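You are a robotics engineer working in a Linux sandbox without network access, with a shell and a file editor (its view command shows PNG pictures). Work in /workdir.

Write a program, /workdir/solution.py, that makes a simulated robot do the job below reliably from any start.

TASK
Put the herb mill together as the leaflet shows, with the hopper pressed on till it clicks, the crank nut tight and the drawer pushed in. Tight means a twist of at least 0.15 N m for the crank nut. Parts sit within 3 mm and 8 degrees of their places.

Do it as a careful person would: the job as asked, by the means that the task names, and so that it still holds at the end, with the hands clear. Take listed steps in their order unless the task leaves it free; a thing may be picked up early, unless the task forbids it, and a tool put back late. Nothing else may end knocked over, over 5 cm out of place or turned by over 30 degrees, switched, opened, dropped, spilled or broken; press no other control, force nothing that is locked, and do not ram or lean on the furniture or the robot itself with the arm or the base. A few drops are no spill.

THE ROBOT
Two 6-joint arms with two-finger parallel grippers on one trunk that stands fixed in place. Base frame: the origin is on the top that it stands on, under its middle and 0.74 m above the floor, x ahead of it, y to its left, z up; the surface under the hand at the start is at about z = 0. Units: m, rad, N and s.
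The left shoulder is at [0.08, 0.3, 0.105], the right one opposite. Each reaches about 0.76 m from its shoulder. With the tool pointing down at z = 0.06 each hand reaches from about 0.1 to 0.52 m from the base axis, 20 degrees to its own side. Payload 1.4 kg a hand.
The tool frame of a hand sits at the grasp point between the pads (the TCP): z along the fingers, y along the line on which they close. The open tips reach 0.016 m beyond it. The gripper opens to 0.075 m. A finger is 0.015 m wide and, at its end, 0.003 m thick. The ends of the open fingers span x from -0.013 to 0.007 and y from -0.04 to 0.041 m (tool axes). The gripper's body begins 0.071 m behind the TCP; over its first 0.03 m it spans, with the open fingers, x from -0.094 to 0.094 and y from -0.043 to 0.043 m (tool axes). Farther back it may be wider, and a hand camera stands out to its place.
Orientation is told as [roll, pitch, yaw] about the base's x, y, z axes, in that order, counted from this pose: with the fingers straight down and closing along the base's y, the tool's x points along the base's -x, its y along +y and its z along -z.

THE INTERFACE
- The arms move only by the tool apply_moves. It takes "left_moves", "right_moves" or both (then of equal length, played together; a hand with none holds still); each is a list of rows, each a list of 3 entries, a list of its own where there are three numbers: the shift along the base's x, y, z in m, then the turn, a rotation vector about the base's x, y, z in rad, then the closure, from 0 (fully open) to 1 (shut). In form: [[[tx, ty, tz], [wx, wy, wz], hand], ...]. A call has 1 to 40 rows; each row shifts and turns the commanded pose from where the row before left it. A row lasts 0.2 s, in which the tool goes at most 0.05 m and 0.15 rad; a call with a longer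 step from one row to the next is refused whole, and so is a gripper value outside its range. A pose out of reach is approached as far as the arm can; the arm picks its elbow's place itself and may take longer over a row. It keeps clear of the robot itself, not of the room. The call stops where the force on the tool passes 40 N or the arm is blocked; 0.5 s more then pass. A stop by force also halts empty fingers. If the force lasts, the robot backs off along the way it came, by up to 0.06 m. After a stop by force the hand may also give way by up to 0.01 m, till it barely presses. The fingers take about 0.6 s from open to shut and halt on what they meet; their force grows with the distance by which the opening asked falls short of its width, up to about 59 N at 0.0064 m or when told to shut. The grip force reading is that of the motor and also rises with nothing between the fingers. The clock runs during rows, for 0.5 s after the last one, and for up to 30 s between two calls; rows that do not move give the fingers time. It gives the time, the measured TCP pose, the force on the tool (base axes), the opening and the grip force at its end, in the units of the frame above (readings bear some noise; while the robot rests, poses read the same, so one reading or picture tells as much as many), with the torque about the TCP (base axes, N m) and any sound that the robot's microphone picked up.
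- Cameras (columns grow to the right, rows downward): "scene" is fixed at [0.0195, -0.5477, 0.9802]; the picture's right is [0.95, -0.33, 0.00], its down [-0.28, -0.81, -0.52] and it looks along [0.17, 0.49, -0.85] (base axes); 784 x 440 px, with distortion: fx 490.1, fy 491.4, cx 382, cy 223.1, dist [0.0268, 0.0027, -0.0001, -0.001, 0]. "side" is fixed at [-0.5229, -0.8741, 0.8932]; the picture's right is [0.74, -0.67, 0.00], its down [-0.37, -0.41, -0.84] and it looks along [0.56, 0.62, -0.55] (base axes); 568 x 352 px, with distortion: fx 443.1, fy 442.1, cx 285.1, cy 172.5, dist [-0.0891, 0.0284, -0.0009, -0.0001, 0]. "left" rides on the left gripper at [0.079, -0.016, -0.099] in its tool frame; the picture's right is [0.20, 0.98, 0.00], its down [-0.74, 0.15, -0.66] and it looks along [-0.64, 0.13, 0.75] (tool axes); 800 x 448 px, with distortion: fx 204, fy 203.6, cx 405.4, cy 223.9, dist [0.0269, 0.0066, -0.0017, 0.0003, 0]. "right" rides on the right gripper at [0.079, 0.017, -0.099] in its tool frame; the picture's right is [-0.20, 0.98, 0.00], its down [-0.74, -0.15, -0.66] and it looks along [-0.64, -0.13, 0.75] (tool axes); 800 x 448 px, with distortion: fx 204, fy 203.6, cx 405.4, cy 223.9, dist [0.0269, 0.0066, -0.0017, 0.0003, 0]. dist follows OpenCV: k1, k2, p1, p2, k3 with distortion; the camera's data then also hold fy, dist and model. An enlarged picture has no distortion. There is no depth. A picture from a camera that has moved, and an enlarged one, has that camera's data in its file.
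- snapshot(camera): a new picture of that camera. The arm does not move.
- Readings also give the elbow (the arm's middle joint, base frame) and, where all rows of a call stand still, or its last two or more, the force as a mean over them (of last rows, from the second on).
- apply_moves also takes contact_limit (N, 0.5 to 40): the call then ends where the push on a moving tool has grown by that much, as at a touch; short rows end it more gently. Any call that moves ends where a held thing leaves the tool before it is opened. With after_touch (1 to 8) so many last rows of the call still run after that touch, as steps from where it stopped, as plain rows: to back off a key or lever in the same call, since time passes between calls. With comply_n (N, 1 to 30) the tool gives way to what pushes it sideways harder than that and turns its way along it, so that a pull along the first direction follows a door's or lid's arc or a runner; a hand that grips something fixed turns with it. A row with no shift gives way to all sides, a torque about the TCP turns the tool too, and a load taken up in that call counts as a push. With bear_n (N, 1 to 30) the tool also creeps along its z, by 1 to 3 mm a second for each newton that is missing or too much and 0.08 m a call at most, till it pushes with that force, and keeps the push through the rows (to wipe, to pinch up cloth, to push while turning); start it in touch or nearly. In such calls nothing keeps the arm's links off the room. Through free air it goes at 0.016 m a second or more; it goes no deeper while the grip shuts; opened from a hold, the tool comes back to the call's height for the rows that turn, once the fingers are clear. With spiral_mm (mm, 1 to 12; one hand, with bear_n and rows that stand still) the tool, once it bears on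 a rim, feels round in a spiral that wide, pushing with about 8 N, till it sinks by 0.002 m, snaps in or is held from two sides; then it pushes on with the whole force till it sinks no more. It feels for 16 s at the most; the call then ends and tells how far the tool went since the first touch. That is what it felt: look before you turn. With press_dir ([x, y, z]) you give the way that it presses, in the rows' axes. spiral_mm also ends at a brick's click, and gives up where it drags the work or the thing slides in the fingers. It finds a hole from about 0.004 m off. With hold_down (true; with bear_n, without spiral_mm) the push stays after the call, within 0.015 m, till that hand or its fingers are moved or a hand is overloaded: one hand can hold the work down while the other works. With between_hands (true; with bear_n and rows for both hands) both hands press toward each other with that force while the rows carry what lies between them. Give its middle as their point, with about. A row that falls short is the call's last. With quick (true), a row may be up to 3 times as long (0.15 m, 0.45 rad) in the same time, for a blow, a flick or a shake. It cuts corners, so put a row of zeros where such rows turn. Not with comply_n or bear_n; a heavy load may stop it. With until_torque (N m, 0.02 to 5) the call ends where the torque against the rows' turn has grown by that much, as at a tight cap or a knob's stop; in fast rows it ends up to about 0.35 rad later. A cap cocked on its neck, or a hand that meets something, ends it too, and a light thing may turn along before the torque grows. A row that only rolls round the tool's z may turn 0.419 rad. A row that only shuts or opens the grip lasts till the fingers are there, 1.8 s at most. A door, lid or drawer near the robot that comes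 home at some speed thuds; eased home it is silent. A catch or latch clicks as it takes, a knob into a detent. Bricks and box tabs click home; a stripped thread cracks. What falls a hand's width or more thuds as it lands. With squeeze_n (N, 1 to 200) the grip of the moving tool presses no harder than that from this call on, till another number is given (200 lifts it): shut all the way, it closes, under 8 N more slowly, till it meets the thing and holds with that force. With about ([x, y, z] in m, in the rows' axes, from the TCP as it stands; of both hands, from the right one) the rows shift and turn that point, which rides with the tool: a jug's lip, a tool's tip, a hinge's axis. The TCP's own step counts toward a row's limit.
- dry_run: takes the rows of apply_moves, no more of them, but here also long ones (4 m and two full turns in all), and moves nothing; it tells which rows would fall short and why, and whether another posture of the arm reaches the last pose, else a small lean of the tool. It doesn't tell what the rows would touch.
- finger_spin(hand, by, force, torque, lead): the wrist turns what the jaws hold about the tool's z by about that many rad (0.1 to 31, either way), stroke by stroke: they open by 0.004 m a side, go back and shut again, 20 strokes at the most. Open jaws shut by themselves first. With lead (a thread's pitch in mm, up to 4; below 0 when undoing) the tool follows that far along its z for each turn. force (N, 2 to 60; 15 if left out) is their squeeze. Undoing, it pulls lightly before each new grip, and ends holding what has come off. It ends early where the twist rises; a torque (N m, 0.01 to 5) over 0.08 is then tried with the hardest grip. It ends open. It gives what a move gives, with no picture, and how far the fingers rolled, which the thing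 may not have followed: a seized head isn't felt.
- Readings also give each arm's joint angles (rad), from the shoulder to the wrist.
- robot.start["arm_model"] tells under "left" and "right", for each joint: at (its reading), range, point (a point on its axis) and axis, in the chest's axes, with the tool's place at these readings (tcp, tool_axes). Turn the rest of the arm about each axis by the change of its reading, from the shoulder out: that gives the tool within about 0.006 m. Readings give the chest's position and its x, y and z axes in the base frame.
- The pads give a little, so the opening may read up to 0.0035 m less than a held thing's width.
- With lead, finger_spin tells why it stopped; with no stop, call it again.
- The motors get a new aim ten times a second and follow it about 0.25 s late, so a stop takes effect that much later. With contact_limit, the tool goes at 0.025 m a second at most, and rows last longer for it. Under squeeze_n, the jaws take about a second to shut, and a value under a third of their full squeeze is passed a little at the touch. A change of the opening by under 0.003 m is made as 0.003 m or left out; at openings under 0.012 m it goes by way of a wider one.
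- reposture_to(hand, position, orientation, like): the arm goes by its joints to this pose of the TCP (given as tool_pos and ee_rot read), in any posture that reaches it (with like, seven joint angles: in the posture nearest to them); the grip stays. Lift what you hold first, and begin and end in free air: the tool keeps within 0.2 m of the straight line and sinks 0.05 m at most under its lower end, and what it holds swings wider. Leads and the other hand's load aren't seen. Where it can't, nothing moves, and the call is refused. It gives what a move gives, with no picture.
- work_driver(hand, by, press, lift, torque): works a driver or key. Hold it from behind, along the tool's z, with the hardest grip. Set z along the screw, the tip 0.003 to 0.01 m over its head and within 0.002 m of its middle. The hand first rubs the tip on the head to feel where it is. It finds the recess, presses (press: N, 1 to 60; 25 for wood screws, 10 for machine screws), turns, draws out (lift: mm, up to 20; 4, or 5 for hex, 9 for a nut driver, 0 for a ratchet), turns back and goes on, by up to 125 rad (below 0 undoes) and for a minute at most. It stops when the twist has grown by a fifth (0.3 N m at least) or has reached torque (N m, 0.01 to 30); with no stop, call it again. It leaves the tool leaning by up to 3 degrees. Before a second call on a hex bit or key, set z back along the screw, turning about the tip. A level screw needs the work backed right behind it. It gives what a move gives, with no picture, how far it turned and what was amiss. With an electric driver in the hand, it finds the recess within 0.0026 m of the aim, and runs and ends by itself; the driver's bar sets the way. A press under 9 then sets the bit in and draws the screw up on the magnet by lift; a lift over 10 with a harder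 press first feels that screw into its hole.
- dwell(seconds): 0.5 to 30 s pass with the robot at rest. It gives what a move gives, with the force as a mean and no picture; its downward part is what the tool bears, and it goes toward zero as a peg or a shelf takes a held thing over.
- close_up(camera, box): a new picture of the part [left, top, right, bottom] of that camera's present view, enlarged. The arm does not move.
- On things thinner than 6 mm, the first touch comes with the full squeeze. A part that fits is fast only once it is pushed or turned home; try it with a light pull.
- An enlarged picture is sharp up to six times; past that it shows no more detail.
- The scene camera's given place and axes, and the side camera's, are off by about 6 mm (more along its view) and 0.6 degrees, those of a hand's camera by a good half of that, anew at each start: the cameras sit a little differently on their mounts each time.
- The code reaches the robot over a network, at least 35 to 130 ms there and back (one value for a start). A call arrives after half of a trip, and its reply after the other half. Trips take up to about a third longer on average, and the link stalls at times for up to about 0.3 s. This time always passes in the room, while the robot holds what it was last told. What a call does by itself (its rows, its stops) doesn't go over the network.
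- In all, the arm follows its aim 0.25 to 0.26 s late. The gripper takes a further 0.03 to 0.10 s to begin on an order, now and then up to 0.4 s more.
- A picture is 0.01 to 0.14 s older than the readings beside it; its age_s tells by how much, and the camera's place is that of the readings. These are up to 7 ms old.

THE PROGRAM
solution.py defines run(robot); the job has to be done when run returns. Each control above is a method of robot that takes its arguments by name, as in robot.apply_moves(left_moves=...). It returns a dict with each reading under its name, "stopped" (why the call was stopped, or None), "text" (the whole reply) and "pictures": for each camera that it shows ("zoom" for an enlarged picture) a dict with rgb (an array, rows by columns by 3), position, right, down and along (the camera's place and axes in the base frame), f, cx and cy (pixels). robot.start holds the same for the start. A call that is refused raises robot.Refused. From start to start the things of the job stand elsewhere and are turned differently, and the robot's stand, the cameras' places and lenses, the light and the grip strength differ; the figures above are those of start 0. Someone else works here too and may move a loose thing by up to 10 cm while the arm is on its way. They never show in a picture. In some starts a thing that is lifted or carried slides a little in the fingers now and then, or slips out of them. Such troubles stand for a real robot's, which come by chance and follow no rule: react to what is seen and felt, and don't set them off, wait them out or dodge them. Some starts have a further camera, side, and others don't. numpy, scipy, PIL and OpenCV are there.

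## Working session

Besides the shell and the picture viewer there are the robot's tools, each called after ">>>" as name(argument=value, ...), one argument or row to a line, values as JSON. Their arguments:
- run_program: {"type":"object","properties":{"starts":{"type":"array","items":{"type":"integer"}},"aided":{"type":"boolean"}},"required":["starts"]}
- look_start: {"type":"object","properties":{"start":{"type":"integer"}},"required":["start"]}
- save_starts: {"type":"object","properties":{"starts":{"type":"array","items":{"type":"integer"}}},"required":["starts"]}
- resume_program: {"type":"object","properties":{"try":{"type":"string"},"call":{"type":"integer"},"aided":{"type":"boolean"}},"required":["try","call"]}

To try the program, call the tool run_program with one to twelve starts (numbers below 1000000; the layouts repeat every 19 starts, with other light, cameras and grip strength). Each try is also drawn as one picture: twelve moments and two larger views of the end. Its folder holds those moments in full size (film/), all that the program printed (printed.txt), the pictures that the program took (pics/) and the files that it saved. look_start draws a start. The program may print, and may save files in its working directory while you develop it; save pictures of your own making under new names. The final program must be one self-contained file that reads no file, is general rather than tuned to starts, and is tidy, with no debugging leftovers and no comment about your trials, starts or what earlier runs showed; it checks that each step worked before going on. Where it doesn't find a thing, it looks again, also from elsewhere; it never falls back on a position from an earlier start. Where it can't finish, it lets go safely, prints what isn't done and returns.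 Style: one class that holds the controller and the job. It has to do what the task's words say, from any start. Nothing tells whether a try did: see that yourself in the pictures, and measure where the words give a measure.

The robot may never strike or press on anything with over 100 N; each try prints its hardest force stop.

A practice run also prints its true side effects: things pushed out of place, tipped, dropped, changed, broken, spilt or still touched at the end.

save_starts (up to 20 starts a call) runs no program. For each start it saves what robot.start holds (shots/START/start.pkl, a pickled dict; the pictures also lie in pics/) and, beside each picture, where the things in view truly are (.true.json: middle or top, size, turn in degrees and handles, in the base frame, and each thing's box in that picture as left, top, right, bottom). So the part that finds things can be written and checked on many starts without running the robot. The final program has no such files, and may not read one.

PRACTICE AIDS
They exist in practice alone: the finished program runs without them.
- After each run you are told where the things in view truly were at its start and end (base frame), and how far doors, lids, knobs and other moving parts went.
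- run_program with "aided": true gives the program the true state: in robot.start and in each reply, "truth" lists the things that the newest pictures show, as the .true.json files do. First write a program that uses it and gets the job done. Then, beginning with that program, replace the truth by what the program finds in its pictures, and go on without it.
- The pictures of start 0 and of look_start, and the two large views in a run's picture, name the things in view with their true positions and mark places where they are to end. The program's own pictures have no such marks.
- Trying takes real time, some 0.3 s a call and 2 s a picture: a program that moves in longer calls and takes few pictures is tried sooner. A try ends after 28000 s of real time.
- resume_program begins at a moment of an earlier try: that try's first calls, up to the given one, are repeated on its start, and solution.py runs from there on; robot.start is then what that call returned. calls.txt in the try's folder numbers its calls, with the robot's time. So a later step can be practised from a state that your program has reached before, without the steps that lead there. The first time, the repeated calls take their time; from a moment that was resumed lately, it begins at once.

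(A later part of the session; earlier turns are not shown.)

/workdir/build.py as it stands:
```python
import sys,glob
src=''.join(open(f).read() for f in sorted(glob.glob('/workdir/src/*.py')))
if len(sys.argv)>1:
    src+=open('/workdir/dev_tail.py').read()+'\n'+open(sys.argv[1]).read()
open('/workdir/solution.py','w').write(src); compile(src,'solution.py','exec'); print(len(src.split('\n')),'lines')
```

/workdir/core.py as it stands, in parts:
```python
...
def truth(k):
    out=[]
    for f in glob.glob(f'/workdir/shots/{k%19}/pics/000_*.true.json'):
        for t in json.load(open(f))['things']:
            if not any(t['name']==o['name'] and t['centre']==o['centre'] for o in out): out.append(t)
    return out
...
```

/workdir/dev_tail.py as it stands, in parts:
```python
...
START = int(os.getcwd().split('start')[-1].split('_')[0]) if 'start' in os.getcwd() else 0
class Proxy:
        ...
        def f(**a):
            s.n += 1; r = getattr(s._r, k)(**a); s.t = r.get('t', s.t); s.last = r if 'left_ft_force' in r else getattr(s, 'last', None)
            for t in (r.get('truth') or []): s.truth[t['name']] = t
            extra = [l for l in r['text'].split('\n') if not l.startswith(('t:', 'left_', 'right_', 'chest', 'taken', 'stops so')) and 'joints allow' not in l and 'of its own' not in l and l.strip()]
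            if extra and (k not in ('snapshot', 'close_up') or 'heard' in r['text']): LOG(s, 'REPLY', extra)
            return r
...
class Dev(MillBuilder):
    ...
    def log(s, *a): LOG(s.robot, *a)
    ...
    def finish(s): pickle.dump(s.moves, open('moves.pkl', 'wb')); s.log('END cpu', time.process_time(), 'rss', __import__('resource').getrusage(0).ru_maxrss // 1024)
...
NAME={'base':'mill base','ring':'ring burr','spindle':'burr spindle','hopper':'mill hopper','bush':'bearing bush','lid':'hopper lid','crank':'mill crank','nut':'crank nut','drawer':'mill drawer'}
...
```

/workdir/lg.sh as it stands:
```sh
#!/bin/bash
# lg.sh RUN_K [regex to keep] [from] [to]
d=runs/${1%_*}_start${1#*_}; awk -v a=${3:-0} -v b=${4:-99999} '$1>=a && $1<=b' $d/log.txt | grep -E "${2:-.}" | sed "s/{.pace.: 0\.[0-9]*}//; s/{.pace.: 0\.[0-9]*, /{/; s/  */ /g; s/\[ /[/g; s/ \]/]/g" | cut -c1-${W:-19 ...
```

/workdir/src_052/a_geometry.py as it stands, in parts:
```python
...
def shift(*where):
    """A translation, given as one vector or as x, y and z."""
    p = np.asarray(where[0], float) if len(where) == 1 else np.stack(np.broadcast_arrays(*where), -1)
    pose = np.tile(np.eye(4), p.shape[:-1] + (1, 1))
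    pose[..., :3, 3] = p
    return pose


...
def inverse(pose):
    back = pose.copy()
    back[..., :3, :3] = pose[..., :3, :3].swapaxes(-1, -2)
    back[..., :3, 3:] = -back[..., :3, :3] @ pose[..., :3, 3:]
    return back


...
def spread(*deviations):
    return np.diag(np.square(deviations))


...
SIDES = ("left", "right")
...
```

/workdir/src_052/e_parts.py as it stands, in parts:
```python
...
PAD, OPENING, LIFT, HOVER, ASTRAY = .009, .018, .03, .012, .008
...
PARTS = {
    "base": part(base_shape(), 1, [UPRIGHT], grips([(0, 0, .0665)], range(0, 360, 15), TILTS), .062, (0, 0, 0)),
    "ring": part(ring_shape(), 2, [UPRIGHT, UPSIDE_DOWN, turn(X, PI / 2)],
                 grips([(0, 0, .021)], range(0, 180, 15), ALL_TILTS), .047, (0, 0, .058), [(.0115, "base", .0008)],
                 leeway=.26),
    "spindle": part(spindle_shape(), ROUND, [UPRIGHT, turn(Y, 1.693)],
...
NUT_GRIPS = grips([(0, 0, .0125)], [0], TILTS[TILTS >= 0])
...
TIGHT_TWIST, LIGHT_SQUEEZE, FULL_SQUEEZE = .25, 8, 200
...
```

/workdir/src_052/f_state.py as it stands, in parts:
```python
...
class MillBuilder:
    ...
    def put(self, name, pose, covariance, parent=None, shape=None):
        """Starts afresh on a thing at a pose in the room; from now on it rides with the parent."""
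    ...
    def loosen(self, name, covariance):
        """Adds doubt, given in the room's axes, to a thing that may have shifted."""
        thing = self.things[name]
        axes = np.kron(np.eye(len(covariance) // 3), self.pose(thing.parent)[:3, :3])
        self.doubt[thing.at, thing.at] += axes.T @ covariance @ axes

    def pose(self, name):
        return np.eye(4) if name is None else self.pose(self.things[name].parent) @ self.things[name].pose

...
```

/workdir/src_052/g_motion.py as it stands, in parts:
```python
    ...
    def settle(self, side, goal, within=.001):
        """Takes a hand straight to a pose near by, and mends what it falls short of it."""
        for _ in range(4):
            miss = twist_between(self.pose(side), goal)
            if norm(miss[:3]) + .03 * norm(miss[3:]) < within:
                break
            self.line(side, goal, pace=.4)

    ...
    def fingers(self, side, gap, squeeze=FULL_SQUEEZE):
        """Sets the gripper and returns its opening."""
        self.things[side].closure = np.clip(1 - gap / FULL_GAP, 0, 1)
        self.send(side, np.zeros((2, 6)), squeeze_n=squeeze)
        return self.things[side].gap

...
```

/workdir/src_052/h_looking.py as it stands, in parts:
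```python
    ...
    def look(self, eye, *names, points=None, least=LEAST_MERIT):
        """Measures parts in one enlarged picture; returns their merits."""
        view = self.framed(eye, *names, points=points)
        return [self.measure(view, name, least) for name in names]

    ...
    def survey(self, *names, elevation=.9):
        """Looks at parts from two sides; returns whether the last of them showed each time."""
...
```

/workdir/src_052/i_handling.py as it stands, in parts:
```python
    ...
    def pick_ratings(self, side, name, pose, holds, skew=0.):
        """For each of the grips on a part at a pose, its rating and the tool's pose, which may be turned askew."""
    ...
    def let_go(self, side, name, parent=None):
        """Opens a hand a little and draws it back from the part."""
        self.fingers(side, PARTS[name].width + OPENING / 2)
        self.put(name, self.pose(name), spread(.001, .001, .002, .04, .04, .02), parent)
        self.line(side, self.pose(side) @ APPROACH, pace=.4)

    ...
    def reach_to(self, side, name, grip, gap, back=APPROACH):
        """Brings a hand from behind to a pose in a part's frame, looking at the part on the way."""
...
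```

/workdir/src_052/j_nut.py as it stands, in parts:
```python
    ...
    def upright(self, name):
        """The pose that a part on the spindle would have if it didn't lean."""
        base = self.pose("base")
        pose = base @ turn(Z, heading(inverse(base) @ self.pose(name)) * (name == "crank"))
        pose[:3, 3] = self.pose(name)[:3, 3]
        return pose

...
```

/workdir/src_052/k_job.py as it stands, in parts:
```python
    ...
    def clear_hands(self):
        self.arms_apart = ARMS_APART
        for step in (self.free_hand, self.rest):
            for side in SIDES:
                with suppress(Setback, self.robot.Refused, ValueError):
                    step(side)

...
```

```bash
cd /workdir; sed -n 60,135p dev_tail.py; grep -n "set_upright" runs/052_start137/log.txt | head; cat t_sur.py
```

```text
            s.log('drive', side, 'by', (goal - p0)[:3, 3] * 1000, 'to', goal[:3, 3] * 1000, 'err', twist_between(goal, s.pose(side)) * 1000, 'dq', (h.joints - path[-1]) * 1000, 'F', np.array(s.robot.last[side + '_ft_force']), 'Mz', s.robot.last[side + '_moment'][2], k or '')
    def reset_aim(s, side):
        super().reset_aim(side); s.log('RESET', side, s.things[side].adrift)
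    def aim_at(s, side, *aims):
        h = s.things[side]; p0 = s.pose(side); d = aims[0] - h.aim; r = super().aim_at(side, *aims)
        s.log('AIM', side, d * 1000, 'tilt %.0f' % np.degrees(np.arccos(-p0[2, 2])), 'moved', twist_between(p0, s.pose(side)) * 1000, 'F', np.array(r[side + '_ft_force'])); return r
    def watch(s, side, name, seat, height, guide):
        r = super().watch(side, name, seat, height, guide)
        s.log('WATCH', name, 'h %.1f -> %.1f aside %.1f' % (height * 1000, r[1] * 1000, r[0] * 1000), rel(s, name, s.over_seat(name, seat, height, guide), guide), 'gap %.1f' % (s.things[side].gap * 1000), spin(s) if 'spindle' in s.fitted else ''); return r
    def plan(s, name, skew):
        t0 = time.process_time(); r = super().plan(name, skew)
        s.log('PLAN', name, 'skew', skew, 'err', s.err(name), r and (r[0], 'tilt %.0f' % np.degrees(np.arccos(-r[1][2, 2])), r[2] and (r[2][0][0][:3, 3] * 1000, 'z%.1f' % r[2][0][0][2, 2])), '%.0fs' % (time.process_time() - t0)); return r
    def step(s, what, *a):
        s.log('STEP', what, *a); s.checkpoint(what + ''.join(a))
        try: r = getattr(super(), what)(*a)
        except Exception as e:
            import traceback; s.log('SETBACK', what, *a, repr(e), [f.name for f in traceback.extract_tb(e.__traceback__)][1:]); raise
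        s.log('END', what, *a, *(('h %.1f' % (s.height(a[0]) * 1000), s.err(a[0]), s.robot.truth.get(NAME[a[0]], {}).get('centre')) if a else ())); return r
    def fit(s, name): return s.step('fit', name)
    def press_hopper(s): return s.step('press_hopper')
    def tighten_nut(s): return s.step('tighten_nut')
    def set_upright(s): return s.step('set_upright')
    def survey(s, *names, **k):
        r = super().survey(*names, **k)
        if len(names) > 1: s.log('LEAN', r, (s.pose('nut')[:3, 3] - moved(s.pose('hopper'), RIM_HEIGHT * UP)) * 1000, 'base', (s.pose('nut') - s.pose('base'))[:2, 3] * 1000, 'sd', np.sqrt(np.diag(s.against('nut', 'hopper')[1]))[:3] * 1000)
        return r
    def push_drawer(s): return s.step('push_drawer')
    def set_up_base(s): return s.step('set_up_base')
    def face(s, side, *a, **k):
        r = super().face(side, *a, **k)
        if not r: s.log('NOFACE', side)
        return r
    def fingers(s, side, gap, *a):
        r = super().fingers(side, gap, *a); s.log('fingers', side, '%.1f -> %.1f' % (gap * 1000, r * 1000), 'N', s.robot.last[side + '_finger_force']); return r
    def turn_to_key(s, name, ratings):
        s.log('KEY', name, ratings.round() if name == 'base' else 'best %.0f at %d of %d, median %.0f' % (ratings.max(), ratings.argmax(), len(ratings), np.median(ratings))); return super().turn_to_key(name, ratings)
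    def free_hand(s, side): s.log('FREE', side, s.held_by(side), 'gap %.1f' % (s.things[side].gap * 1000)); return super().free_hand(side)
    def find_held(s, side, name):
        r = super().find_held(side, name); s.log('HELD', name, r, 'gap %.1f' % (s.things[side].gap * 1000), s.err(name)); return r
    def turn_nut(s, side, stroke, *a, **k):
        r = super().turn_nut(side, stroke, *a, **k); s.log('NUT', len(stroke), k, r, 'h %.1f' % (s.height('nut') * 1000), s.robot.truth.get(NAME['nut'], {}).get('centre')); return r
    def finish(s): pickle.dump(s.moves, open('moves.pkl', 'wb')); s.log('END cpu', time.process_time(), 'rss', __import__('resource').getrusage(0).ru_maxrss // 1024)
    def err(s, name):
        t = s.robot.truth.get(NAME[name])
        if not t or name not in s.known_things(): return '?'
        P = s.pose(name); e = (moved(P, PARTS[name].middle) - t['centre']) * 1000
        return '%s tilt %.0f/%s yaw %.0f/%s' % (e, np.degrees(np.arccos(np.clip(P[2, 2], -1, 1))), t.get('tilt'), np.degrees(heading(P)), t.get('yaw'))
    def identify(s, place, names):
        s.quiet = []; r = super().identify(place, names); q, s.quiet = s.quiet, None
        s.log('IDENT', names, place * 1000, '->', r, s.err(r) if r else '', ' '.join('%s:%.0f/%.2f' % (n, u, m) for u, n, m in sorted([max(e for e in q[:-1] if e[1] == k) for k in {e[1] for e in q[:-1]}], reverse=True)[:3] + q[-1:]))
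        return r
NAME={'base':'mill base','ring':'ring burr','spindle':'burr spindle','hopper':'mill hopper','bush':'bearing bush','lid':'hopper lid','crank':'mill crank','nut':'crank nut','drawer':'mill drawer'}
def rel(b, name, target, other='base'):
    R = b.pose('base')[:3, :3]; t = twist_between(target, b.pose(name)); sd = np.sqrt(np.diag(b.against(name, other)[1]))
    return 'off %s sd %s' % (t * 1000, sd * 1000)
def spin(b): return 'tip %s yaw %.0f'%(moved(inverse(b.pose('base'))@b.pose('spindle'),(0,0,.113))*1000,np.degrees(heading(b.pose('spindle'))))
def search_all(b):
    b.get_bearings()
    x,y=every(np.arange(-.22,.34,.06),np.arange(-.48,.49,.06)); keep=(x<.17)|(np.abs(y)>.2)
    b.search(moved(b.pose('bench'),np.c_[x,y,0*x][keep]),8)
    for s in SIDES: b.rest(s)
    b.checkpoint('found')
def resume(robot, tag):
    t = robot.start['t']
    if t < 1: return Dev(robot)
    return Dev(robot, sorted(glob.glob(f'/workdir/runs/*_start{START}/ck_{tag}_*.pkl'))[-1])
1226: 707 1027.2 STEP set_upright
1312: 780 1124.1 SETBACK set_upright Setback('the spindle leans') ['set_upright']
1320: 785 1134.5 STEP set_upright
1348: 806 1163.6 END set_upright
import glob,re,sys,collections
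import numpy as np
S=collections.defaultdict(list); big=[]; rel=collections.defaultdict(list)
for run in sys.argv[1:]:
  for f in sorted(glob.glob(f'runs/{run}_start*/log.txt')):
    L=open(f).read().split('\n'); tag=f.split('/')[1][:3]+'_'+f.split('start')[1].split('/')[0]; step=''; last=None
    for i,l in enumerate(L):
        if 'STEP' in l: step=l.split('STEP')[1].strip()
        m=re.match(r'\s*(\d+)\s+[\d.]+\s+match (\w+) (\w+) score ([\d.]+) sur (\d+) n (\d+) d \[(.*?)\]',l)
        if m:
            mer=float(m[4])-.003*float(m[5])
            if mer>.25:
                S[m[3]].append(float(m[5]))
                if float(m[5])>=18: big.append((tag,m[1],step,m[2],m[3],m[4],m[5],' '.join(m[7].split()[:3])))
        m=re.match(r'\s*(\d+)\s+[\d.]+ WATCH (\w+) h ([-\d.]+) -> ([-\d.]+)',l)
        if m and float(m[3])==-3: rel[m[2]].append(float(m[4]))
for k,v in S.items(): print(k,len(v),np.percentile(v,[50,90,99,100]))
for k,v in rel.items(): print(k,np.sort(v)[::-1][:12])
print(len(big))
for b in big: print(*b)
```

```bash
cd /workdir; for k in 133 134 135 136 137 138 139 140 141 142 143 144; do echo == $k; grep -h "LEAN\|SETBACK set_up" runs/052_start$k/log.txt | cut -c1-150; done
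```

```text
== 133
 867 1261.1 LEAN True [ 1.5 -0.7 29.6] base [ 1.5 -0.7] sd [0.4 0.3 0.4]
 887 1295.1 LEAN True [ 1.9 -1.2 30.7] base [ 1.9 -1.4] sd [0.3 0.4 0.4]
 906 1321.5 LEAN True [ 1.8 -1.5 30.7] base [ 1.7 -1.8] sd [0.3 0.3 0.3]
 929 1353.8 LEAN True [ 1.5 -1.8 30.2] base [ 1.4 -2.1] sd [0.3 0.4 0.3]
== 134
 776 1222.8 LEAN True [ 1.  -1.6 30.4] base [ 0.5 -1.4] sd [0.4 0.3 0.3]
 795 1247.3 LEAN True [-0.2 -2.4 30.4] base [-0.7 -2.2] sd [0.3 0.3 0.3]
 812 1269.1 LEAN True [ 0.  -1.3 28.5] base [-0.6 -1.1] sd [0.3 0.3 0.3]
== 135
 747 1068.7 LEAN True [ 2.3  1.1 30.3] base [2.  1.4] sd [0.4 0.3 0.3]
 767 1094.2 LEAN True [ 0.8  1.1 30.8] base [0.4 1.1] sd [0.3 0.4 0.3]
== 136
 853 1274.9 LEAN True [ 3.   0.9 30.5] base [2.8 1.1] sd [1.  0.4 0.6]
 872 1300.7 LEAN True [ 1.4  0.4 31. ] base [1.  0.7] sd [0.4 0.3 0.3]
== 137
 711 1035.6 LEAN True [ 2.8  0.9 30.6] base [2.7 0.9] sd [0.3 0.4 0.3]
 729 1060.5 LEAN True [ 2.1 -0.1 30.6] base [ 2.1 -0.1] sd [0.3 0.4 0.4]
 747 1082.5 LEAN True [ 2.2  0.2 30.3] base [2.1 0.1] sd [0.3 0.4 0.4]
 763 1103.0 LEAN True [ 2.7 -0.6 30.4] base [ 2.5 -0.7] sd [0.3 0.4 0.4]
 780 1124.1 SETBACK set_upright Setback('the spindle leans') ['set_upright']
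 789 1142.9 LEAN True [ 2.8  0.1 30.2] base [2.4 0.3] sd [0.4 0.3 0.4]
 806 1163.6 LEAN True [ 1.2 -1.2 31. ] base [ 0.9 -1.1] sd [0.3 0.4 0.4]
== 138
 768 1224.1 LEAN True [ 0.1  1.8 31.3] base [1.1 0.7] sd [0.4 0.3 0.4]
 788 1259.4 LEAN True [-0.2  1.5 31. ] base [0.8 0.6] sd [0.3 0.4 0.4]
== 139
 697 1034.5 LEAN True [ 0.2 -1.3 30.9] base [ 0.5 -1.2] sd [0.4 0.4 0.4]
== 140
 752 1159.2 LEAN True [ 2.1  1.6 30.7] base [2.2 1.3] sd [0.4 0.3 0.3]
 774 1192.5 LEAN True [ 1.8  2.8 30.6] base [1.8 2.2] sd [0.4 0.4 0.3]
 796 1219.4 LEAN True [ 1.1  2.8 30.5] base [1.1 2.1] sd [0.4 0.4 0.3]
 817 1249.6 LEAN True [ 1.   3.3 30.5] base [1.  2.5] sd [0.4 0.4 0.3]
 832 1266.3 SETBACK set_upright Setback('the spindle leans') ['set_upright']
 842 1289.7 LEAN True [ 2.3  0.9 28.4] base [0.9 2. ] sd [1.2 1.2 0.9]
 862 1322.8 LEAN True [ 0.7  2.4 29.3] base [-0.7  1.6] sd [0.3 0.4 0.3]
 880 1345.4 LEAN True [ 2.2  2.1 30.1] base [1.2 0.7] sd [0.4 0.4 0.3]
 900 1375.5 LEAN True [ 1.8  2.5 30.1] base [0.7 0.8] sd [0.4 0.4 0.3]
 915 1391.8 SETBACK set_upright Setback('the spindle leans') ['set_upright']
 925 1414.4 LEAN True [ 1.3  2.3 30.7] base [1.5 2. ] sd [0.3 0.5 0.3]
 948 1450.4 LEAN True [ 1.5  2.6 30.5] base [1.6 2.2] sd [0.4 0.4 0.3]
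 967 1473.4 LEAN True [ 1.1  3.1 30.6] base [1.2 2.6] sd [0.4 0.4 0.3]
 989 1502.6 LEAN True [ 1.2  3.4 30.7] base [1.2 2.8] sd [0.4 0.4 0.3]
1004 1520.1 SETBACK set_upright Setback('the spindle leans') ['set_upright']
1014 1543.6 LEAN True [ 1.4  2.8 30.6] base [1.7 2.6] sd [0.3 0.4 0.3]
1034 1577.0 LEAN True [ 1.5  2.6 30.7] base [1.7 2.2] sd [0.4 0.4 0.3]
1054 1602.0 LEAN True [ 1.1  2.9 30.6] base [1.3 2.5] sd [0.4 0.4 0.3]
1074 1629.5 LEAN True [ 1.6  2.7 30.6] base [1.6 2.2] sd [0.4 0.4 0.3]
1089 1646.2 SETBACK set_upright Setback('the spindle leans') ['set_upright']
1099 1669.0 LEAN True [ 3.7 -0.6 26.6] base [0.9 1.9] sd [1.1 1.2 0.8]
1119 1700.6 LEAN True [ 0.9  3.7 27.6] base [-1.6  3.5] sd [0.3 0.3 0.3]
1137 1722.5 LEAN True [ 2.2  2.4 27.2] base [-2.3  0.5] sd [0.4 0.3 0.3]
1158 1752.6 LEAN True [ 1.2  2.2 27.6] base [-2.7 -0.3] sd [0.3 0.3 0.3]
1173 1769.9 SETBACK set_upright Setback('the spindle leans') ['set_upright']
1183 1791.4 LEAN True [ 0.5  2.5 30.6] base [0.7 2.3] sd [0.3 0.4 0.3]
1203 1821.0 LEAN True [ 1.5  2.8 30.5] base [1.5 2.4] sd [0.4 0.4 0.3]
1223 1844.8 LEAN True [ 1.4  2.5 30.6] base [1.3 2. ] sd [0.4 0.4 0.3]
1243 1873.5 LEAN True [ 0.1  2.1 28.9] base [0.1 1.6] sd [0.4 0.4 0.3]
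== 141
 696 1083.2 LEAN True [-2.5  0.1 30.7] base [-2.   0.7] sd [0.4 0.4 0.4]
 717 1114.3 LEAN True [ 1.7 -0.5 28.9] base [-1.3  0.5] sd [1.5 0.5 0.5]
== 142
 729 1127.8 LEAN True [-1.6  0.9 31.2] base [-1.2  1.2] sd [0.3 0.4 0.3]
 746 1152.7 LEAN True [-0.9  1.6 29.8] base [-1.   1.9] sd [0.3 0.4 0.3]
 764 1176.2 LEAN True [-0.8  1.5 29.6] base [-1.1  1.7] sd [0.3 0.4 0.3]
== 143
 738 1086.2 LEAN True [-1.7  0.3 30.3] base [-1.3  0.5] sd [0.4 0.4 0.3]
 755 1111.0 LEAN True [-2.2  1.8 30.1] base [-1.9  2.1] sd [0.3 0.3 0.4]
 774 1134.5 LEAN True [-2.  -0.7 30.2] base [-1.6 -0.6] sd [0.4 0.3 0.3]
 791 1156.1 LEAN True [-2.6 -0.8 29.9] base [-0.9 -0.2] sd [0.9 1.  1. ]
 803 1171.6 SETBACK set_upright Setback('the spindle leans') ['set_upright']
 812 1188.2 LEAN True [-1.6 -0.9 30.1] base [-0.8 -0.5] sd [0.4 0.4 0.4]
 830 1210.4 LEAN True [-3.3  3.1 26.4] base [0.1 0.4] sd [0.9 1.  1. ]
 849 1234.5 LEAN True [-1.1 -0.7 28.1] base [-1.2 -1.3] sd [0.3 0.3 0.3]
== 144
 720 1068.0 LEAN True [ 0.9 -2.  30.4] base [ 0.8 -1.7] sd [0.3 0.4 0.3]
 742 1103.5 LEAN True [ 0.3 -1.9 31.1] base [ 0.3 -1.6] sd [0.3 0.4 0.4]
 764 1133.1 LEAN True [ 0.5 -2.4 30.6] base [ 0.5 -2. ] sd [0.3 0.5 0.3]
 786 1161.0 LEAN True [ 0.2 -1.8 30.6] base [ 0.2 -1.3] sd [0.4 0.3 0.3]
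```

```bash
cd /workdir; W=190 ./lg.sh 052_137 '.' 707 810 | cut -c1-190
```

```text
 707 1027.2 drive right by [-11.4 -19. 33.3] to [334. -98.1 73.3] err [-0.1 0.5 -1.5 3.4 -5. 1.4] dq [1. -1.4 9.8 -14.4 -1.2 0.2] F [-0.3 1.1 -2.8] Mz -0.07 
 707 1027.2 END push_drawer
 707 1027.2 STEP set_upright
 708 1029.6 drive right by [27.2 12.2 94.2] to [361. -85.4 166.1] err [-1.8 -0.7 2. -3.5 0.3 1.9] dq [0.1 -7.5 -4.7 15.2 0.8 -4.] F [3.1 1. 2.1] Mz -0.04 
 709 1029.6 match right hopper score 0.51 sur 4 n 122 d [-2.7 -0. 1.5 0.4 0.7 3.7] sd [2.2 1.7 2.6 6.5 8.8 5.8] px/mm 3.2
 709 1029.6 match right nut score 0.42 sur 1 n 254 d [2.9 0.7 -0.6 4.1 10. -0.6] sd [2.3 2.3 1.3 22.5 22.7 10.5] px/mm 3.7
 710 1035.6 drive right by [185.2 -83.6 68.7] to [546.2 -169.4 236.7] err [0.9 0.5 -0.7 0.9 1.6 0.3] dq [-0.1 5.6 -6.5 2.2 -1.3 0.6] F [-7.6 -4. -4.4] Mz 0.0 
 711 1035.6 match right hopper score 0.46 sur 6 n 152 d [2.4 -3.6 1.6 -8.6 3.8 -6.2] sd [2.5 2.1 2.2 6.2 8.1 6.1] px/mm 3.2
 711 1035.6 match right nut score 0.46 sur 1 n 249 d [-1.2 2.4 -1.1 5.5 -0.1 0.3] sd [1.2 1.3 1. 13.1 13. 11.] px/mm 3.5
 711 1035.6 LEAN True [2.8 0.9 30.6] base [2.7 0.9] sd [0.3 0.4 0.3]
 712 1039.5 drive left by [-206.3 178. 126.9] to [257.9 299.6 255.5] err [-0.1 0.7 0.5 -0.5 -3.6 6.2] dq [2.7 -2.3 0. -1.3 -1.7 -3.1] F [1.2 -0.1 -1.9] Mz -0.09 
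 713 1040.8 fingers right 43.9 -> 43.7 N 0.0
 714 1044.0 drive right by [-183.2 160.6 -32.3] to [363.2 -5.3 203.6] err [-0. -3.8 -0.7 2.2 5.8 0.7] dq [-9.7 -10. 15.8 -3.2 -10. -6.3] F [4.3 1.3 1.6] Mz 0.05 
 715 1044.0 match right nut score 0.59 sur 0 n 231 d [-0.3 0.6 -1.1 2.1 6.3 1.2] sd [1.8 1.9 2.3 11.4 11.5 11.6] px/mm 7.3
 716 1046.1 drive right by [8.8 11.9 -20.7] to [372.7 2.2 182.8] err [-0.3 1.4 2.3 2.3 -6.1 -5.2] dq [4.7 -0.4 -6.8 1.5 7.2 7.3] F [0.8 -1.1 1.4] Mz 0.08 
 717 1046.1 match right nut score 0.53 sur 1 n 242 d [0.9 0.7 -0.7 6.1 3. 0.1] sd [1.1 1. 1.3 8.6 8.5 11.1] px/mm 8.1
 718 1047.5 drive right by [5.2 3.6 -13.8] to [377.9 6.3 171.3] err [0.3 0.2 1.1 1.3 -1.8 6.1] dq [-0.7 -0.2 -3.2 0.9 -3.1 -5.9] F [-0.3 0.9 2.5] Mz -0.09 
 719 1047.5 match right nut score 0.48 sur 1 n 249 d [0.1 0.9 0. 6.7 2.8 1.3] sd [1. 0.8 1.1 7.3 7.2 11.] px/mm 8.8
 720 1048.6 drive right by [-0.2 1.5 -3.1] to [379. 7.2 168.9] err [-0.2 -0.7 -0.3 -2.5 3.1 1.7] dq [-1.2 1.5 -2.2 4.5 -1.7 -2.4] F [0.7 -0.7 2.4] Mz 0.01 
 721 1050.8 fingers right 0.0 -> 26.5 N 7.7
 722 1051.7 drive right by [-2.8 -0.9 -0.] to [375.6 6.6 166.8] err [2.3 0.8 0. 3.8 -3.6 -1.3] dq [-2.3 4.2 -4.3 -5.2 -0.7 -0.7] F [6.3 3.4 3.1] Mz 0.1 
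 723 1052.7 drive right by [-2.3 -0.8 -0.] to [375.6 6.6 166.8] err [0. -1.3 -0.2 0.3 -4.3 -4.3] dq [-0.9 -7.6 12.8 -8.4 4. 1.6] F [5.2 4.1 3.7] Mz 0.07 
 724 1053.7 drive right by [-0. 1.3 0.2] to [375.6 6.6 166.8] err [-0. -0.7 -0.4 -2. -0.3 -2.7] dq [-0.3 -1.1 2.6 -0.2 2.7 1.3] F [-4.5 -5. -3.7] Mz -0.09 
 725 1054.8 fingers right 34.9 -> 34.3 N 0.1
 726 1057.0 drive right by [-15.3 -12.4 34.8] to [358.9 -5.7 200.2] err [-0.2 0.1 -0.9 0.8 1.4 1.8] dq [-0.4 -1.3 5.5 -3.8 -2.4 -1.1] F [0.5 -1.3 -2.1] Mz 0.09 
 727 1057.0 match right hopper score 0.49 sur 4 n 125 d [-2. -1.7 1.2 -3.6 7.2 -0.6] sd [1.7 1.7 1.7 5.7 5.7 5.3] px/mm 3.1
 727 1057.0 match right nut score 0.62 sur 2 n 233 d [3.8 0.5 -1.6 4.7 -9.4 -0.6] sd [2.3 2.3 2.2 44.8 44.8 20.5] px/mm 3.4
 728 1060.5 drive right by [186.6 -164.6 37.9] to [546.2 -169.5 236.6] err [-0. 2.5 0.8 3.1 0.3 0.7] dq [4.4 5.4 -12. 6.3 -0. 4.8] F [-4.7 -1.3 -2.2] Mz -0.04 
 729 1060.5 match right hopper score 0.41 sur 1 n 146 d [1.7 -2. 0.4 -3. 0.4 -3.9] sd [2.4 2.1 2.2 5.5 7.4 6.1] px/mm 3.2
 729 1060.5 match right nut score 0.48 sur 2 n 257 d [-0.7 1.9 -0.2 3.2 -3. -1.1] sd [1.3 1.2 1.3 15.4 14.9 20.5] px/mm 3.6
 729 1060.5 LEAN True [2.1 -0.1 30.6] base [2.1 -0.1] sd [0.3 0.4 0.4]
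 730 1061.9 fingers right 43.9 -> 43.4 N 0.1
 731 1065.1 drive right by [-184.2 159.4 -34.2] to [362.6 -6.3 203.6] err [-0.5 -2.4 -3. -10.7 13.7 -2.7] dq [-4. 6.7 -2.5 13.1 -2.2 -0.5] F [3.5 1.9 1.4] Mz 0.02 
 732 1065.1 match right nut score 0.58 sur 1 n 240 d [-0. 0.7 -1.2 4.3 6.3 0.9] sd [1.8 1.9 2.3 12.2 12.1 20.8] px/mm 7.3
 733 1067.2 drive right by [9.2 10.3 -18.6] to [372. 1.1 182.8] err [-0. 1.6 1.7 5.6 -1.3 -2.9] dq [2. 1.9 -8.2 1.9 -0.3 5.8] F [-0.6 0. 1.6] Mz 0.05 
 734 1067.2 match right nut score 0.55 sur 1 n 246 d [0.6 0.8 -0.6 6.8 3.1 0.5] sd [1.2 1. 1.4 9.1 8.9 20.6] px/mm 8.2
 735 1068.5 drive right by [4.6 3.2 -13.3] to [377.2 5.2 171.3] err [0.5 -1.4 0.5 1.5 -3.3 0.6] dq [-3. -5.9 7.6 -5.2 -0.9 -3.7] F [-0.4 0.9 2.5] Mz -0.05 
 736 1068.5 match right nut score 0.49 sur 1 n 255 d [0.2 0.8 -0.1 5.8 1.3 1.4] sd [1. 0.9 1.1 7.6 7.4 20.5] px/mm 8.8
 737 1069.6 drive right by [-0.3 2.9 -2.7] to [378.3 6.1 168.9] err [1. 0.9 1. 5.7 -8.1 4.9] dq [-0.1 -4.3 5.4 -11.1 -1.3 -4.9] F [-2.8 -3.4 -2.2] Mz 0.04 
 738 1070.6 drive right by [-1. -0.9 -1.] to [378.3 6.1 168.9] err [-0.5 0.1 -0.2 0.6 1. 3.4] dq [0.2 -1.3 2.4 -0.9 -2.6 -2.2] F [-4.1 -4.5 -3.1] Mz 0.01 
 739 1072.7 fingers right 0.0 -> 26.3 N 10.0
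 740 1073.7 drive right by [-2.1 0.1 -0.] to [375.3 6.4 168.7] err [1.7 -0. 0.2 1.1 -4. -1.8] dq [-2. 1.7 -2. -3.4 1.6 -1.2] F [5.5 4. 2.8] Mz 0.08 
 741 1074.7 drive right by [-1.7 0. -0.2] to [375.3 6.4 168.7] err [0.3 -1.1 0. -1.4 -2.1 -3.4] dq [-1.2 -3. 4.2 -1.8 3.3 0.7] F [5. 4. 1.8] Mz 0.06 
 742 1075.7 drive right by [-0.3 1.1 -0.] to [375.3 6.4 168.7] err [0.3 -0.4 0. -4.1 2.1 -5.4] dq [0. 4.5 -7.7 7.8 4. 3.9] F [-4.4 -5.4 -0.9] Mz 0.05 
 743 1076.6 fingers right 34.9 -> 35.4 N 0.1
 744 1079.0 drive right by [-15.2 -12.7 34.8] to [358.4 -4.4 204.] err [-1.5 2.8 -0.1 3.2 5.2 3.3] dq [5.2 5.6 -7.8 3.8 -4.2 4.6] F [0.3 -2. -3.3] Mz 0.08 
 745 1079.0 match right hopper score 0.48 sur 4 n 121 d [-1.6 -2.1 1.5 -3.4 2.8 -1.2] sd [1.7 1.7 1.8 5.4 5.4 5.3] px/mm 3.1
 745 1079.0 match right nut score 0.62 sur 2 n 231 d [3.6 0.6 -1.5 -5.6 3.2 -0.6] sd [2.3 2.3 2.2 44.8 44.8 20.5] px/mm 3.4
 746 1082.5 drive right by [188.2 -168.9 33.1] to [546.2 -169.5 236.6] err [-1. 1.4 -3.1 -0. 12.5 -0.9] dq [2.7 7.6 -6.3 11. -1.4 5.6] F [-6.7 -1.6 -2.6] Mz -0.01 
 747 1082.5 match right hopper score 0.39 sur 2 n 164 d [2.5 -2.6 1.2 -4. -3.8 -4.3] sd [2.4 2. 2.2 5.3 7.2 6.1] px/mm 3.2
 747 1082.5 match right nut score 0.46 sur 1 n 244 d [-0.8 2.5 -1. 3. 0.6 -0.3] sd [1.3 1.1 1.3 15.5 14.9 20.5] px/mm 3.5
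 747 1082.5 LEAN True [2.2 0.2 30.3] base [2.1 0.1] sd [0.3 0.4 0.4]
 748 1083.9 fingers right 43.9 -> 44.2 N 0.0
 749 1087.1 drive right by [-183.6 160.3 -29.3] to [362.6 -6.1 203.3] err [1.8 0.5 1.1 2.8 -2. -1.4] dq [-2.4 5.4 -10.8 2. -1.1 -0.5] F [5.6 4.3 3.4] Mz 0.04 
 750 1087.1 match right nut score 0.57 sur 0 n 237 d [-0.2 0.4 -0.9 2.5 2.3 0.7] sd [1.8 1.9 2.3 12.3 12.1 20.8] px/mm 7.4
 751 1089.3 drive right by [7. 7.6 -22.7] to [372. 1.3 182.5] err [-1.1 0.1 -0.1 3.5 -1. -2.5] dq [1.5 -6.7 10.5 -6.7 0.3 4.4] F [1.1 -0.5 3.5] Mz 0.03 
 752 1089.3 match right nut score 0.53 sur 1 n 242 d [0.9 0.9 -0.7 5.7 -0. 0.5] sd [1.2 1.1 1.4 9.1 8.9 20.6] px/mm 8.1
 753 1090.5 drive right by [5.9 4.9 -11.6] to [377.2 5.4 171.] err [-1.9 -0.6 -1.6 -5.9 6.5 2.9] dq [1.7 0.3 3.3 5.1 -0.8 -1.] F [-1.3 0.7 2.] Mz -0.05 
 754 1090.5 match right nut score 0.45 sur 1 n 255 d [0.1 0.6 0.1 6.5 0.7 0.9] sd [0.9 0.8 1. 7.5 7.3 20.5] px/mm 8.7
 755 1091.6 drive right by [2.3 2.2 -0.6] to [378.3 6.3 168.6] err [-0.3 -0. -0.6 3.5 2.9 -4.7] dq [-0.8 -1.8 4.8 -3. -2. 5.6] F [-0.8 0.1 1.5] Mz 0.01 
 756 1093.8 fingers right 0.0 -> 26.5 N 6.2
 757 1095.0 drive right by [-2.2 -0.2 0.] to [376.5 6.7 167.8] err [0.7 -0.9 0.7 0.7 -3.3 -4.9] dq [-1.5 -3.1 2.5 -2.1 3.3 2.] F [5.4 3.9 1.9] Mz 0.08 
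 758 1096.2 drive right by [-0.7 0.9 -0.7] to [376.5 6.7 167.8] err [0.4 -0.4 0.2 -2.2 -1.8 0.4] dq [-0.4 0.4 -1.2 0.9 2. -2.2] F [-2.1 -3. -1.8] Mz -0.09 
 759 1097.3 fingers right 34.9 -> 34.6 N 0.0
 760 1099.5 drive right by [-15.7 -12.8 34.5] to [361.1 -6.2 202.5] err [0.1 0.3 -0.6 4.6 -0.3 4.2] dq [-1.6 -3.7 8.8 -8.7 -5.6 -3.4] F [0.1 -1.3 -3.2] Mz 0.02 
 761 1099.5 match right hopper score 0.52 sur 7 n 122 d [-2.4 -1.6 1.4 0. -3.2 1.2] sd [1.6 1.6 1.7 5.1 5.1 5.2] px/mm 3.1
 761 1099.5 match right nut score 0.64 sur 3 n 232 d [4.9 0.4 -1.8 -0.3 -1. -1.] sd [2.3 2.3 2.2 44.8 44.8 20.4] px/mm 3.3
 762 1103.0 drive right by [183.2 -163.9 35.5] to [546.2 -169.6 236.7] err [-1.1 0.3 0.5 3.9 4.9 1.5] dq [-0.6 0.4 -5.9 8.8 -5.5 1.8] F [-3.8 -1.2 -2.1] Mz 0.01 
 763 1103.0 match right hopper score 0.40 sur 4 n 150 d [3. -3.4 1.9 -0.5 -0.7 -6.6] sd [2.4 2. 2.2 5.1 7.1 6.1] px/mm 3.2
 763 1103.0 match right nut score 0.53 sur 1 n 222 d [-1.5 2.7 -0.9 -3.3 -1.3 0.] sd [1.3 1.2 1.2 15.4 15. 20.5] px/mm 3.6
 763 1103.0 LEAN True [2.7 -0.6 30.4] base [2.5 -0.7] sd [0.3 0.4 0.4]
 764 1104.3 fingers right 43.9 -> 43.4 N 0.1
 765 1107.5 drive right by [-184.3 158.8 -34.3] to [363. -7. 203.5] err [1. -0.7 1.5 1.4 -3.2 1.] dq [-2.8 -0.9 -3.7 1.1 -0.8 -3.8] F [4.9 3.5 3.1] Mz 0.03 
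 766 1107.5 match right nut score 0.58 sur 1 n 234 d [0.1 1.2 -1.2 2. 5.5 1.7] sd [1.8 1.9 2.3 12.1 12.1 20.8] px/mm 7.3
 767 1109.7 drive right by [7.6 8.9 -22.9] to [372.5 0.5 182.6] err [0.1 0.8 1. 3.9 -4.5 -3.4] dq [1.9 -2.7 1.6 -4.7 2.9 4.5] F [0.2 0.6 1.9] Mz 0.03 
 768 1109.7 match right nut score 0.53 sur 1 n 237 d [0.7 0.9 -0.7 6.1 4.6 0.6] sd [1.1 1. 1.4 9. 8.8 20.6] px/mm 8.2
 769 1111.0 drive right by [4.6 4.1 -12.8] to [377.7 4.6 171.2] err [-1.8 1.1 -3.1 -9.7 11.9 -0.6] dq [4.7 11.5 -8.5 12.5 1.6 5.] F [-2.1 -0.7 0.2] Mz -0.08 
 770 1112.1 drive right by [1.8 -1.1 3.1] to [377.7 4.6 171.2] err [0.4 1.4 1.4 2.6 -4.7 4.] dq [2.1 1.2 -5.9 -0.6 0.2 -2.3] F [3.5 3.6 2.4] Mz -0.06 
 771 1112.1 match right nut score 0.46 sur 1 n 250 d [0.9 0.6 0. 4.1 -0.6 0.1] sd [1. 0.9 1.1 7.5 7.4 20.5] px/mm 8.8
 772 1113.5 drive right by [0.3 0. -3.6] to [378.8 5.5 168.7] err [2.3 -1.6 0.6 4.2 -0.6 -2.6] dq [-7.6 -0.3 -0.8 -2.2 -4.8 -3.] F [0.3 0.7 2.3] Mz 0.04 
 773 1114.4 drive right by [-2.3 1.6 -0.6] to [378.8 5.5 168.7] err [0.7 -0.6 -0.3 1.8 0.8 -0.5] dq [-3. -0.4 2. -2.2 -2.8 -1.2] F [0.3 -0.7 2.3] Mz 0.07 
 774 1116.6 fingers right 0.0 -> 26.5 N 9.4
 775 1117.8 drive right by [-2.7 0.6 -0.] to [375. 5.8 164.6] err [1.8 -0.4 0.1 -1.6 -5.5 -2.4] dq [-1.4 1.5 -1.5 -2.9 4.9 -1.5] F [5.2 3.7 2.2] Mz 0.07 
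 776 1118.8 drive right by [-1.8 0.4 -0.1] to [375. 5.8 164.6] err [1.1 -0.4 0.3 -3.6 -6.1 -1.6] dq [0.3 0.3 -0.8 -1.5 7. -1.6] F [4.9 1.5 0.7] Mz 0.01 
 777 1119.7 drive right by [-1.1 0.4 -0.3] to [375. 5.8 164.6] err [0.9 -0.4 0.3 -3.6 -6.1 -1.6] dq [0.7 -0.4 0.1 -1.7 7.1 -1.3] F [5.8 4.2 1.8] Mz 0.0 
 778 1120.7 drive right by [-0.9 0.4 -0.3] to [375. 5.8 164.6] err [0.6 -0.7 0.3 -3.6 -6.1 -1.6] dq [0.7 -2.2 2.8 -2.5 7.1 -1.3] F [5.1 3. 2.] Mz 0.0 
 779 1121.9 fingers right 34.9 -> 35.4 N 0.0
 780 1124.1 drive right by [-15.1 -12.2 35.] to [357.5 -6.5 199.3] err [-3.9 0.8 0.5 -0.4 1.7 5.4] dq [7.6 -7.4 7.3 1.7 0.2 2.3] F [-0.3 -1.1 -2.9] Mz 0.05 
 780 1124.1 SETBACK set_upright Setback('the spindle leans') ['set_upright']
 780 1124.1 FREE left None gap 44.2
 780 1124.1 FREE right None gap 35.4
 781 1127.5 drive right by [-107.2 -293.5 56.5] to [246.4 -299.2 256.3] err [-1.1 1.7 -2.1 8. 2.7 14.7] dq [-4.4 -5.3 10.3 -2.3 -17.9 -10.4] F [1.3 0.6 2.9] Mz -0.04 
 782 1131.9 drive right by [49.1 262.3 -90.7] to [294.4 -35.2 163.6] err [-1.4 -0.4 -0.5 0.4 1.5 -2.6] dq [2. -4.8 7.2 -3. 0.5 4.9] F [-2.8 -3.7 -2.5] Mz -0.1 
 783 1131.9 match right base score 0.60 sur 1 n 82 d [-0.4 1.7 -0.7 -0.3 1.4 0.6] sd [3.1 3.1 2.5 6. 6.2 20.8] px/mm 2.5
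 784 1134.5 drive right by [170.6 -14.4 70.1] to [465. -50.7 234.] err [-0.8 1.8 -0.5 -1.8 3.9 4.1] dq [4.1 5.1 -7.2 6.4 -0.2 0.2] F [-6.7 -1.4 -4.4] Mz -0.08 
 785 1134.5 match right base score 0.58 sur 4 n 104 d [-0.2 2.3 -1.7 4.2 0.6 -2.] sd [2.7 2.3 2.2 4.8 7. 7.4] px/mm 2.4
 785 1134.5 STEP set_upright
 786 1137.1 drive right by [-173.4 16.7 -41.9] to [291.8 -33.4 193.6] err [1.4 1. 0.1 3.2 1. -1.9] dq [-2.6 4.8 -3.7 -3.1 -2.8 0.9] F [3.9 2.3 3.] Mz 0.0 
 787 1137.1 match right hopper score 0.41 sur 7 n 128 d [-0.7 -3. 1.8 -13.1 -3.9 -1.2] sd [2.2 2.4 2.7 7.8 7.8 6.7] px/mm 3.5
 787 1137.1 match right nut score 0.59 sur 4 n 215 d [3.7 3.5 -2.2 17.7 11.8 -0.2] sd [2.3 2.3 2.2 44.8 44.8 20.5] px/mm 4.0
 788 1142.9 drive right by [53.2 99.8 63.8] to [348. 68.2 257.] err [-1. -1.4 -0.2 0.2 2.3 -2.9] dq [-0. -5.8 6.5 1.5 1. 3.5] F [-2.6 -5.3 -3.8] Mz 0.08 
 789 1142.9 match right hopper score 0.45 sur 2 n 120 d [-2.2 0.1 0.8 3.4 4.2 1.2] sd [2.2 2.6 2.5 7.5 6.4 7.3] px/mm 3.2
 789 1142.9 match right nut score 0.49 sur 3 n 222 d [2.2 -1.8 -1.1 -19.1 -13.4 -0.8] sd [0.8 1.4 1.2 14.1 14.2 20.8] px/mm 3.2
 789 1142.9 LEAN True [2.8 0.1 30.2] base [2.4 0.3] sd [0.4 0.3 0.4]
 790 1144.7 fingers right 43.9 -> 44.5 N 0.1
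 791 1147.5 drive right by [14.2 -71.4 -53.3] to [362.3 -5. 203.2] err [-0.8 1.5 -0.7 2.9 0.2 1.7] dq [3.1 -1. 4.8 -5.5 -1.3 2.3] F [-4.5 -2.8 -3.6] Mz -0.04 
 792 1147.5 match right nut score 0.58 sur 1 n 232 d [1.5 -0.7 -1.3 -3.1 0.6 -2.8] sd [1.8 1.9 2.2 12. 11.9 21.2] px/mm 7.3
 793 1149.0 drive right by [10.6 5.6 -20.8] to [371.9 2.3 182.4] err [-0.6 0.7 0.3 4.6 -1.4 5.6] dq [0.7 -4.3 5.9 -6. -4.5 -3.1] F [-0.8 0.6 3.] Mz -0.07 
 794 1149.0 match right nut score 0.53 sur 0 n 247 d [0.7 0.6 -0.2 4.1 1.8 0.1] sd [1.1 1. 1.3 8.9 8.7 20.8] px/mm 8.2
 795 1150.5 drive right by [5.4 3.9 -11.8] to [377.2 6.4 170.9] err [-0.2 1. -0.6 0.4 3.1 4.9] dq [0.5 3.8 -3.7 1.7 -4.3 -2.7] F [-0.2 0.8 2.2] Mz 0.01 
 796 1150.5 match right nut score 0.45 sur 0 n 253 d [0.4 0.3 0. 1.7 -2.4 -0.] sd [0.9 0.8 1. 7.4 7.3 20.8] px/mm 8.8
 797 1151.6 drive right by [1. 0.2 -1.9] to [378.3 7.3 168.5] err [0. 0.1 0.3 2.4 3.1 -5.3] dq [-0.9 1.6 -3.7 3. -1.1 5.8] F [0.1 1.8 3.2] Mz 0.08 
 798 1153.7 fingers right 0.0 -> 26.5 N 5.4
 799 1154.9 drive right by [-2.8 -0.1 -0.] to [375.6 6.9 166.6] err [1.5 0.5 -0.1 -4.6 -7.4 -0.8] dq [1.7 3.8 -4. -2.2 8.5 -2.] F [4.6 3.5 2.7] Mz 0.07 
 800 1155.9 drive right by [-1.5 -0.5 0.1] to [375.6 6.9 166.6] err [0.1 -0.9 -0.2 -2. -2.4 -1.9] dq [-0.4 -3.1 5.2 -2.5 3.4 -0.3] F [4.2 4.6 2.6] Mz 0.0 
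 801 1156.8 drive right by [-0.1 0.9 0.2] to [375.6 6.9 166.6] err [0.2 -0.7 -0.3 -2.9 0.7 -3.4] dq [-0.6 1.2 -1.4 2.8 2.8 1.6] F [-4.4 -4.5 -4.9] Mz 0.0 
 802 1158.0 fingers right 34.9 -> 34.6 N 0.0
 803 1160.2 drive right by [-15.2 -12.3 34.9] to [359.3 -5.8 201.7] err [0.6 1.1 2.9 5.9 -3.3 0.2] dq [0.1 2.1 -12.9 4.3 -1.7 0.9] F [1.6 -0.1 -1.9] Mz 0.06 
 804 1160.2 match right hopper score 0.41 sur 4 n 122 d [-1.5 -1.9 0.2 -0.7 9.6 -2.6] sd [1.7 1.7 1.8 5.6 5.6 6.5] px/mm 3.1
 804 1160.2 match right nut score 0.64 sur 2 n 229 d [4.2 0.4 -1.1 -5. -12.7 -0.7] sd [2.3 2.3 2.2 44.8 44.8 20.8] px/mm 3.3
 805 1163.6 drive right by [185.6 -165.3 31.7] to [546.4 -169.5 236.5] err [1.6 -0.6 -4.2 2.6 11.7 -2.6] dq [-4.2 12.6 -8.6 6.3 -6.3 2.8] F [-5.7 -1.8 -3.7] Mz -0.04 
 806 1163.6 match right hopper score 0.38 sur 4 n 151 d [4.1 -2.1 1.4 4.2 -2.9 -7.9] sd [2.4 2.1 2.1 5.5 7.4 7.1] px/mm 3.1
 806 1163.6 match right nut score 0.46 sur 4 n 245 d [-2.4 1.3 -0.8 -6.6 0.1 2.9] sd [1.3 1.2 1.3 15.4 15. 20.8] px/mm 3.5
 806 1163.6 LEAN True [1.2 -1.2 31.] base [0.9 -1.1] sd [0.3 0.4 0.4]
 806 1163.6 END set_upright
 806 1163.6 STEP press_hopper
 806 1163.6 END press_hopper
 806 1163.6 FREE left None gap 44.2
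 806 1163.6 FREE right None gap 34.6
 807 1168.0 drive right by [-301. -130.3 24.4] to [246.5 -299.1 256.3] err [-0.6 0.4 -2.3 -0.1 -6.7 1.2] dq [2.4 -13. 18.9 -12.6 0.8 1.] F [1.2 1.6 3.1] Mz 0.04 
 807 1168.0 END cpu 89.249476602 rss 357
```

```bash
cd /workdir; ls runs/052_start137/*.pkl runs/052_start140/*.pkl; sed -n 700,710p runs/052_start137/calls.txt; ls exp | tr '\n' ' '; cat > exp/lean.py <<'E'
def shove(b, delta):
    picks = {side: b.pick_ratings(side, "nut", b.upright("nut"), NUT_GRIPS) for side in SIDES}
    side = max(SIDES, key=lambda side: picks[side][0].max())
    ratings, tools = picks[side]
    b.reach_to(side, "nut", inverse(b.pose("nut")) @ tools[ratings.argmax()], PARTS["nut"].width + OPENING)
    b.fingers(side, 0, LIGHT_SQUEEZE)
    b.look(side, "hopper")
    p0 = b.pose(side)
    b.settle(side, shift(delta) @ b.pose(side))
    b.log('SHOVE', delta * 1000, 'got', (b.pose(side) - p0)[:3, 3] * 1000, 'y axis', p0[:3, 1] * 10)
    b.let_go(side, "nut", "base")
    b.put("nut", b.pose("base") @ PARTS["nut"].seat, spread(.002, .002, .0005, .02, .02, .0001), "base")

def lean(b):
    b.loosen("nut", spread(.002, .002, .0005, .02, .02, .0001))
    b.survey("hopper", "nut", elevation=.6)
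    b.log('TRUE', *[(n, b.robot.truth.get(NAME[n], {}).get('centre')) for n in ('hopper', 'nut', 'lid', 'spindle', 'ring', 'bush')])

def run(robot):
    b = Dev(robot, sorted(glob.glob(f'/workdir/runs/052_start{START}/ck_set_upright_*.pkl'), key=lambda f: int(f.split('_')[-1][:-4]))[0])
    for name in ("hopper", "lid"):
        b.put(name, b.pose("base") @ PARTS[name].seat, spread(.0005, .0005, .0003, .005, .005, .001), "base")
    way = b.pose("base")[:3, X]
    b.log('WAY', way * 10)
    lean(b)
    for amount in (-.0055, .003, -.0055, .003, -.007, .003, -.004, -.007):
        shove(b, amount * way)
        lean(b)
    b.clear_hands()
    b.finish()
E
python3 build.py exp/lean.py
```

```text
runs/052_start137/ck_fitbush_223.pkl
runs/052_start137/ck_fitcrank_349.pkl
runs/052_start137/ck_fitdrawer_649.pkl
runs/052_start137/ck_fithopper_157.pkl
runs/052_start137/ck_fitlid_291.pkl
runs/052_start137/ck_fitnut_411.pkl
runs/052_start137/ck_fitring_68.pkl
runs/052_start137/ck_fitspindle_111.pkl
runs/052_start137/ck_press_hopper_210.pkl
runs/052_start137/ck_press_hopper_649.pkl
runs/052_start137/ck_press_hopper_806.pkl
runs/052_start137/ck_push_drawer_695.pkl
runs/052_start137/ck_set_up_base_13.pkl
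runs/052_start137/ck_set_upright_707.pkl
runs/052_start137/ck_set_upright_785.pkl
runs/052_start137/ck_tighten_nut_448.pkl
runs/052_start137/moves.pkl
runs/052_start140/ck_fitbush_246.pkl
runs/052_start140/ck_fitcrank_411.pkl
runs/052_start140/ck_fitdrawer_669.pkl
runs/052_start140/ck_fithopper_172.pkl
runs/052_start140/ck_fitlid_355.pkl
runs/052_start140/ck_fitnut_471.pkl
runs/052_start140/ck_fitring_68.pkl
runs/052_start140/ck_fitspindle_125.pkl
runs/052_start140/ck_press_hopper_1243.pkl
runs/052_start140/ck_press_hopper_233.pkl
runs/052_start140/ck_press_hopper_669.pkl
runs/052_start140/ck_push_drawer_736.pkl
runs/052_start140/ck_set_up_base_13.pkl
runs/052_start140/ck_set_upright_1010.pkl
runs/052_start140/ck_set_upright_1095.pkl
runs/052_start140/ck_set_upright_1179.pkl
runs/052_start140/ck_set_upright_748.pkl
runs/052_start140/ck_set_upright_838.pkl
runs/052_start140/ck_set_upright_921.pkl
runs/052_start140/ck_tighten_nut_510.pkl
runs/052_start140/moves.pkl
700 1018.5 s close_up
701 1019.7 s apply_moves
702 1019.8 s close_up
703 1020.8 s apply_moves
704 1023.6 s apply_moves
705 1025.0 s apply_moves
706 1025.0 s close_up
707 1027.2 s apply_moves
708 1029.6 s apply_moves
709 1029.7 s close_up
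710 1035.6 s apply_moves
drawer.py e1.py e2.py e3.py e4.py flip.py full.py pop.py r3.py r5.py seat.py 2443 lines
```

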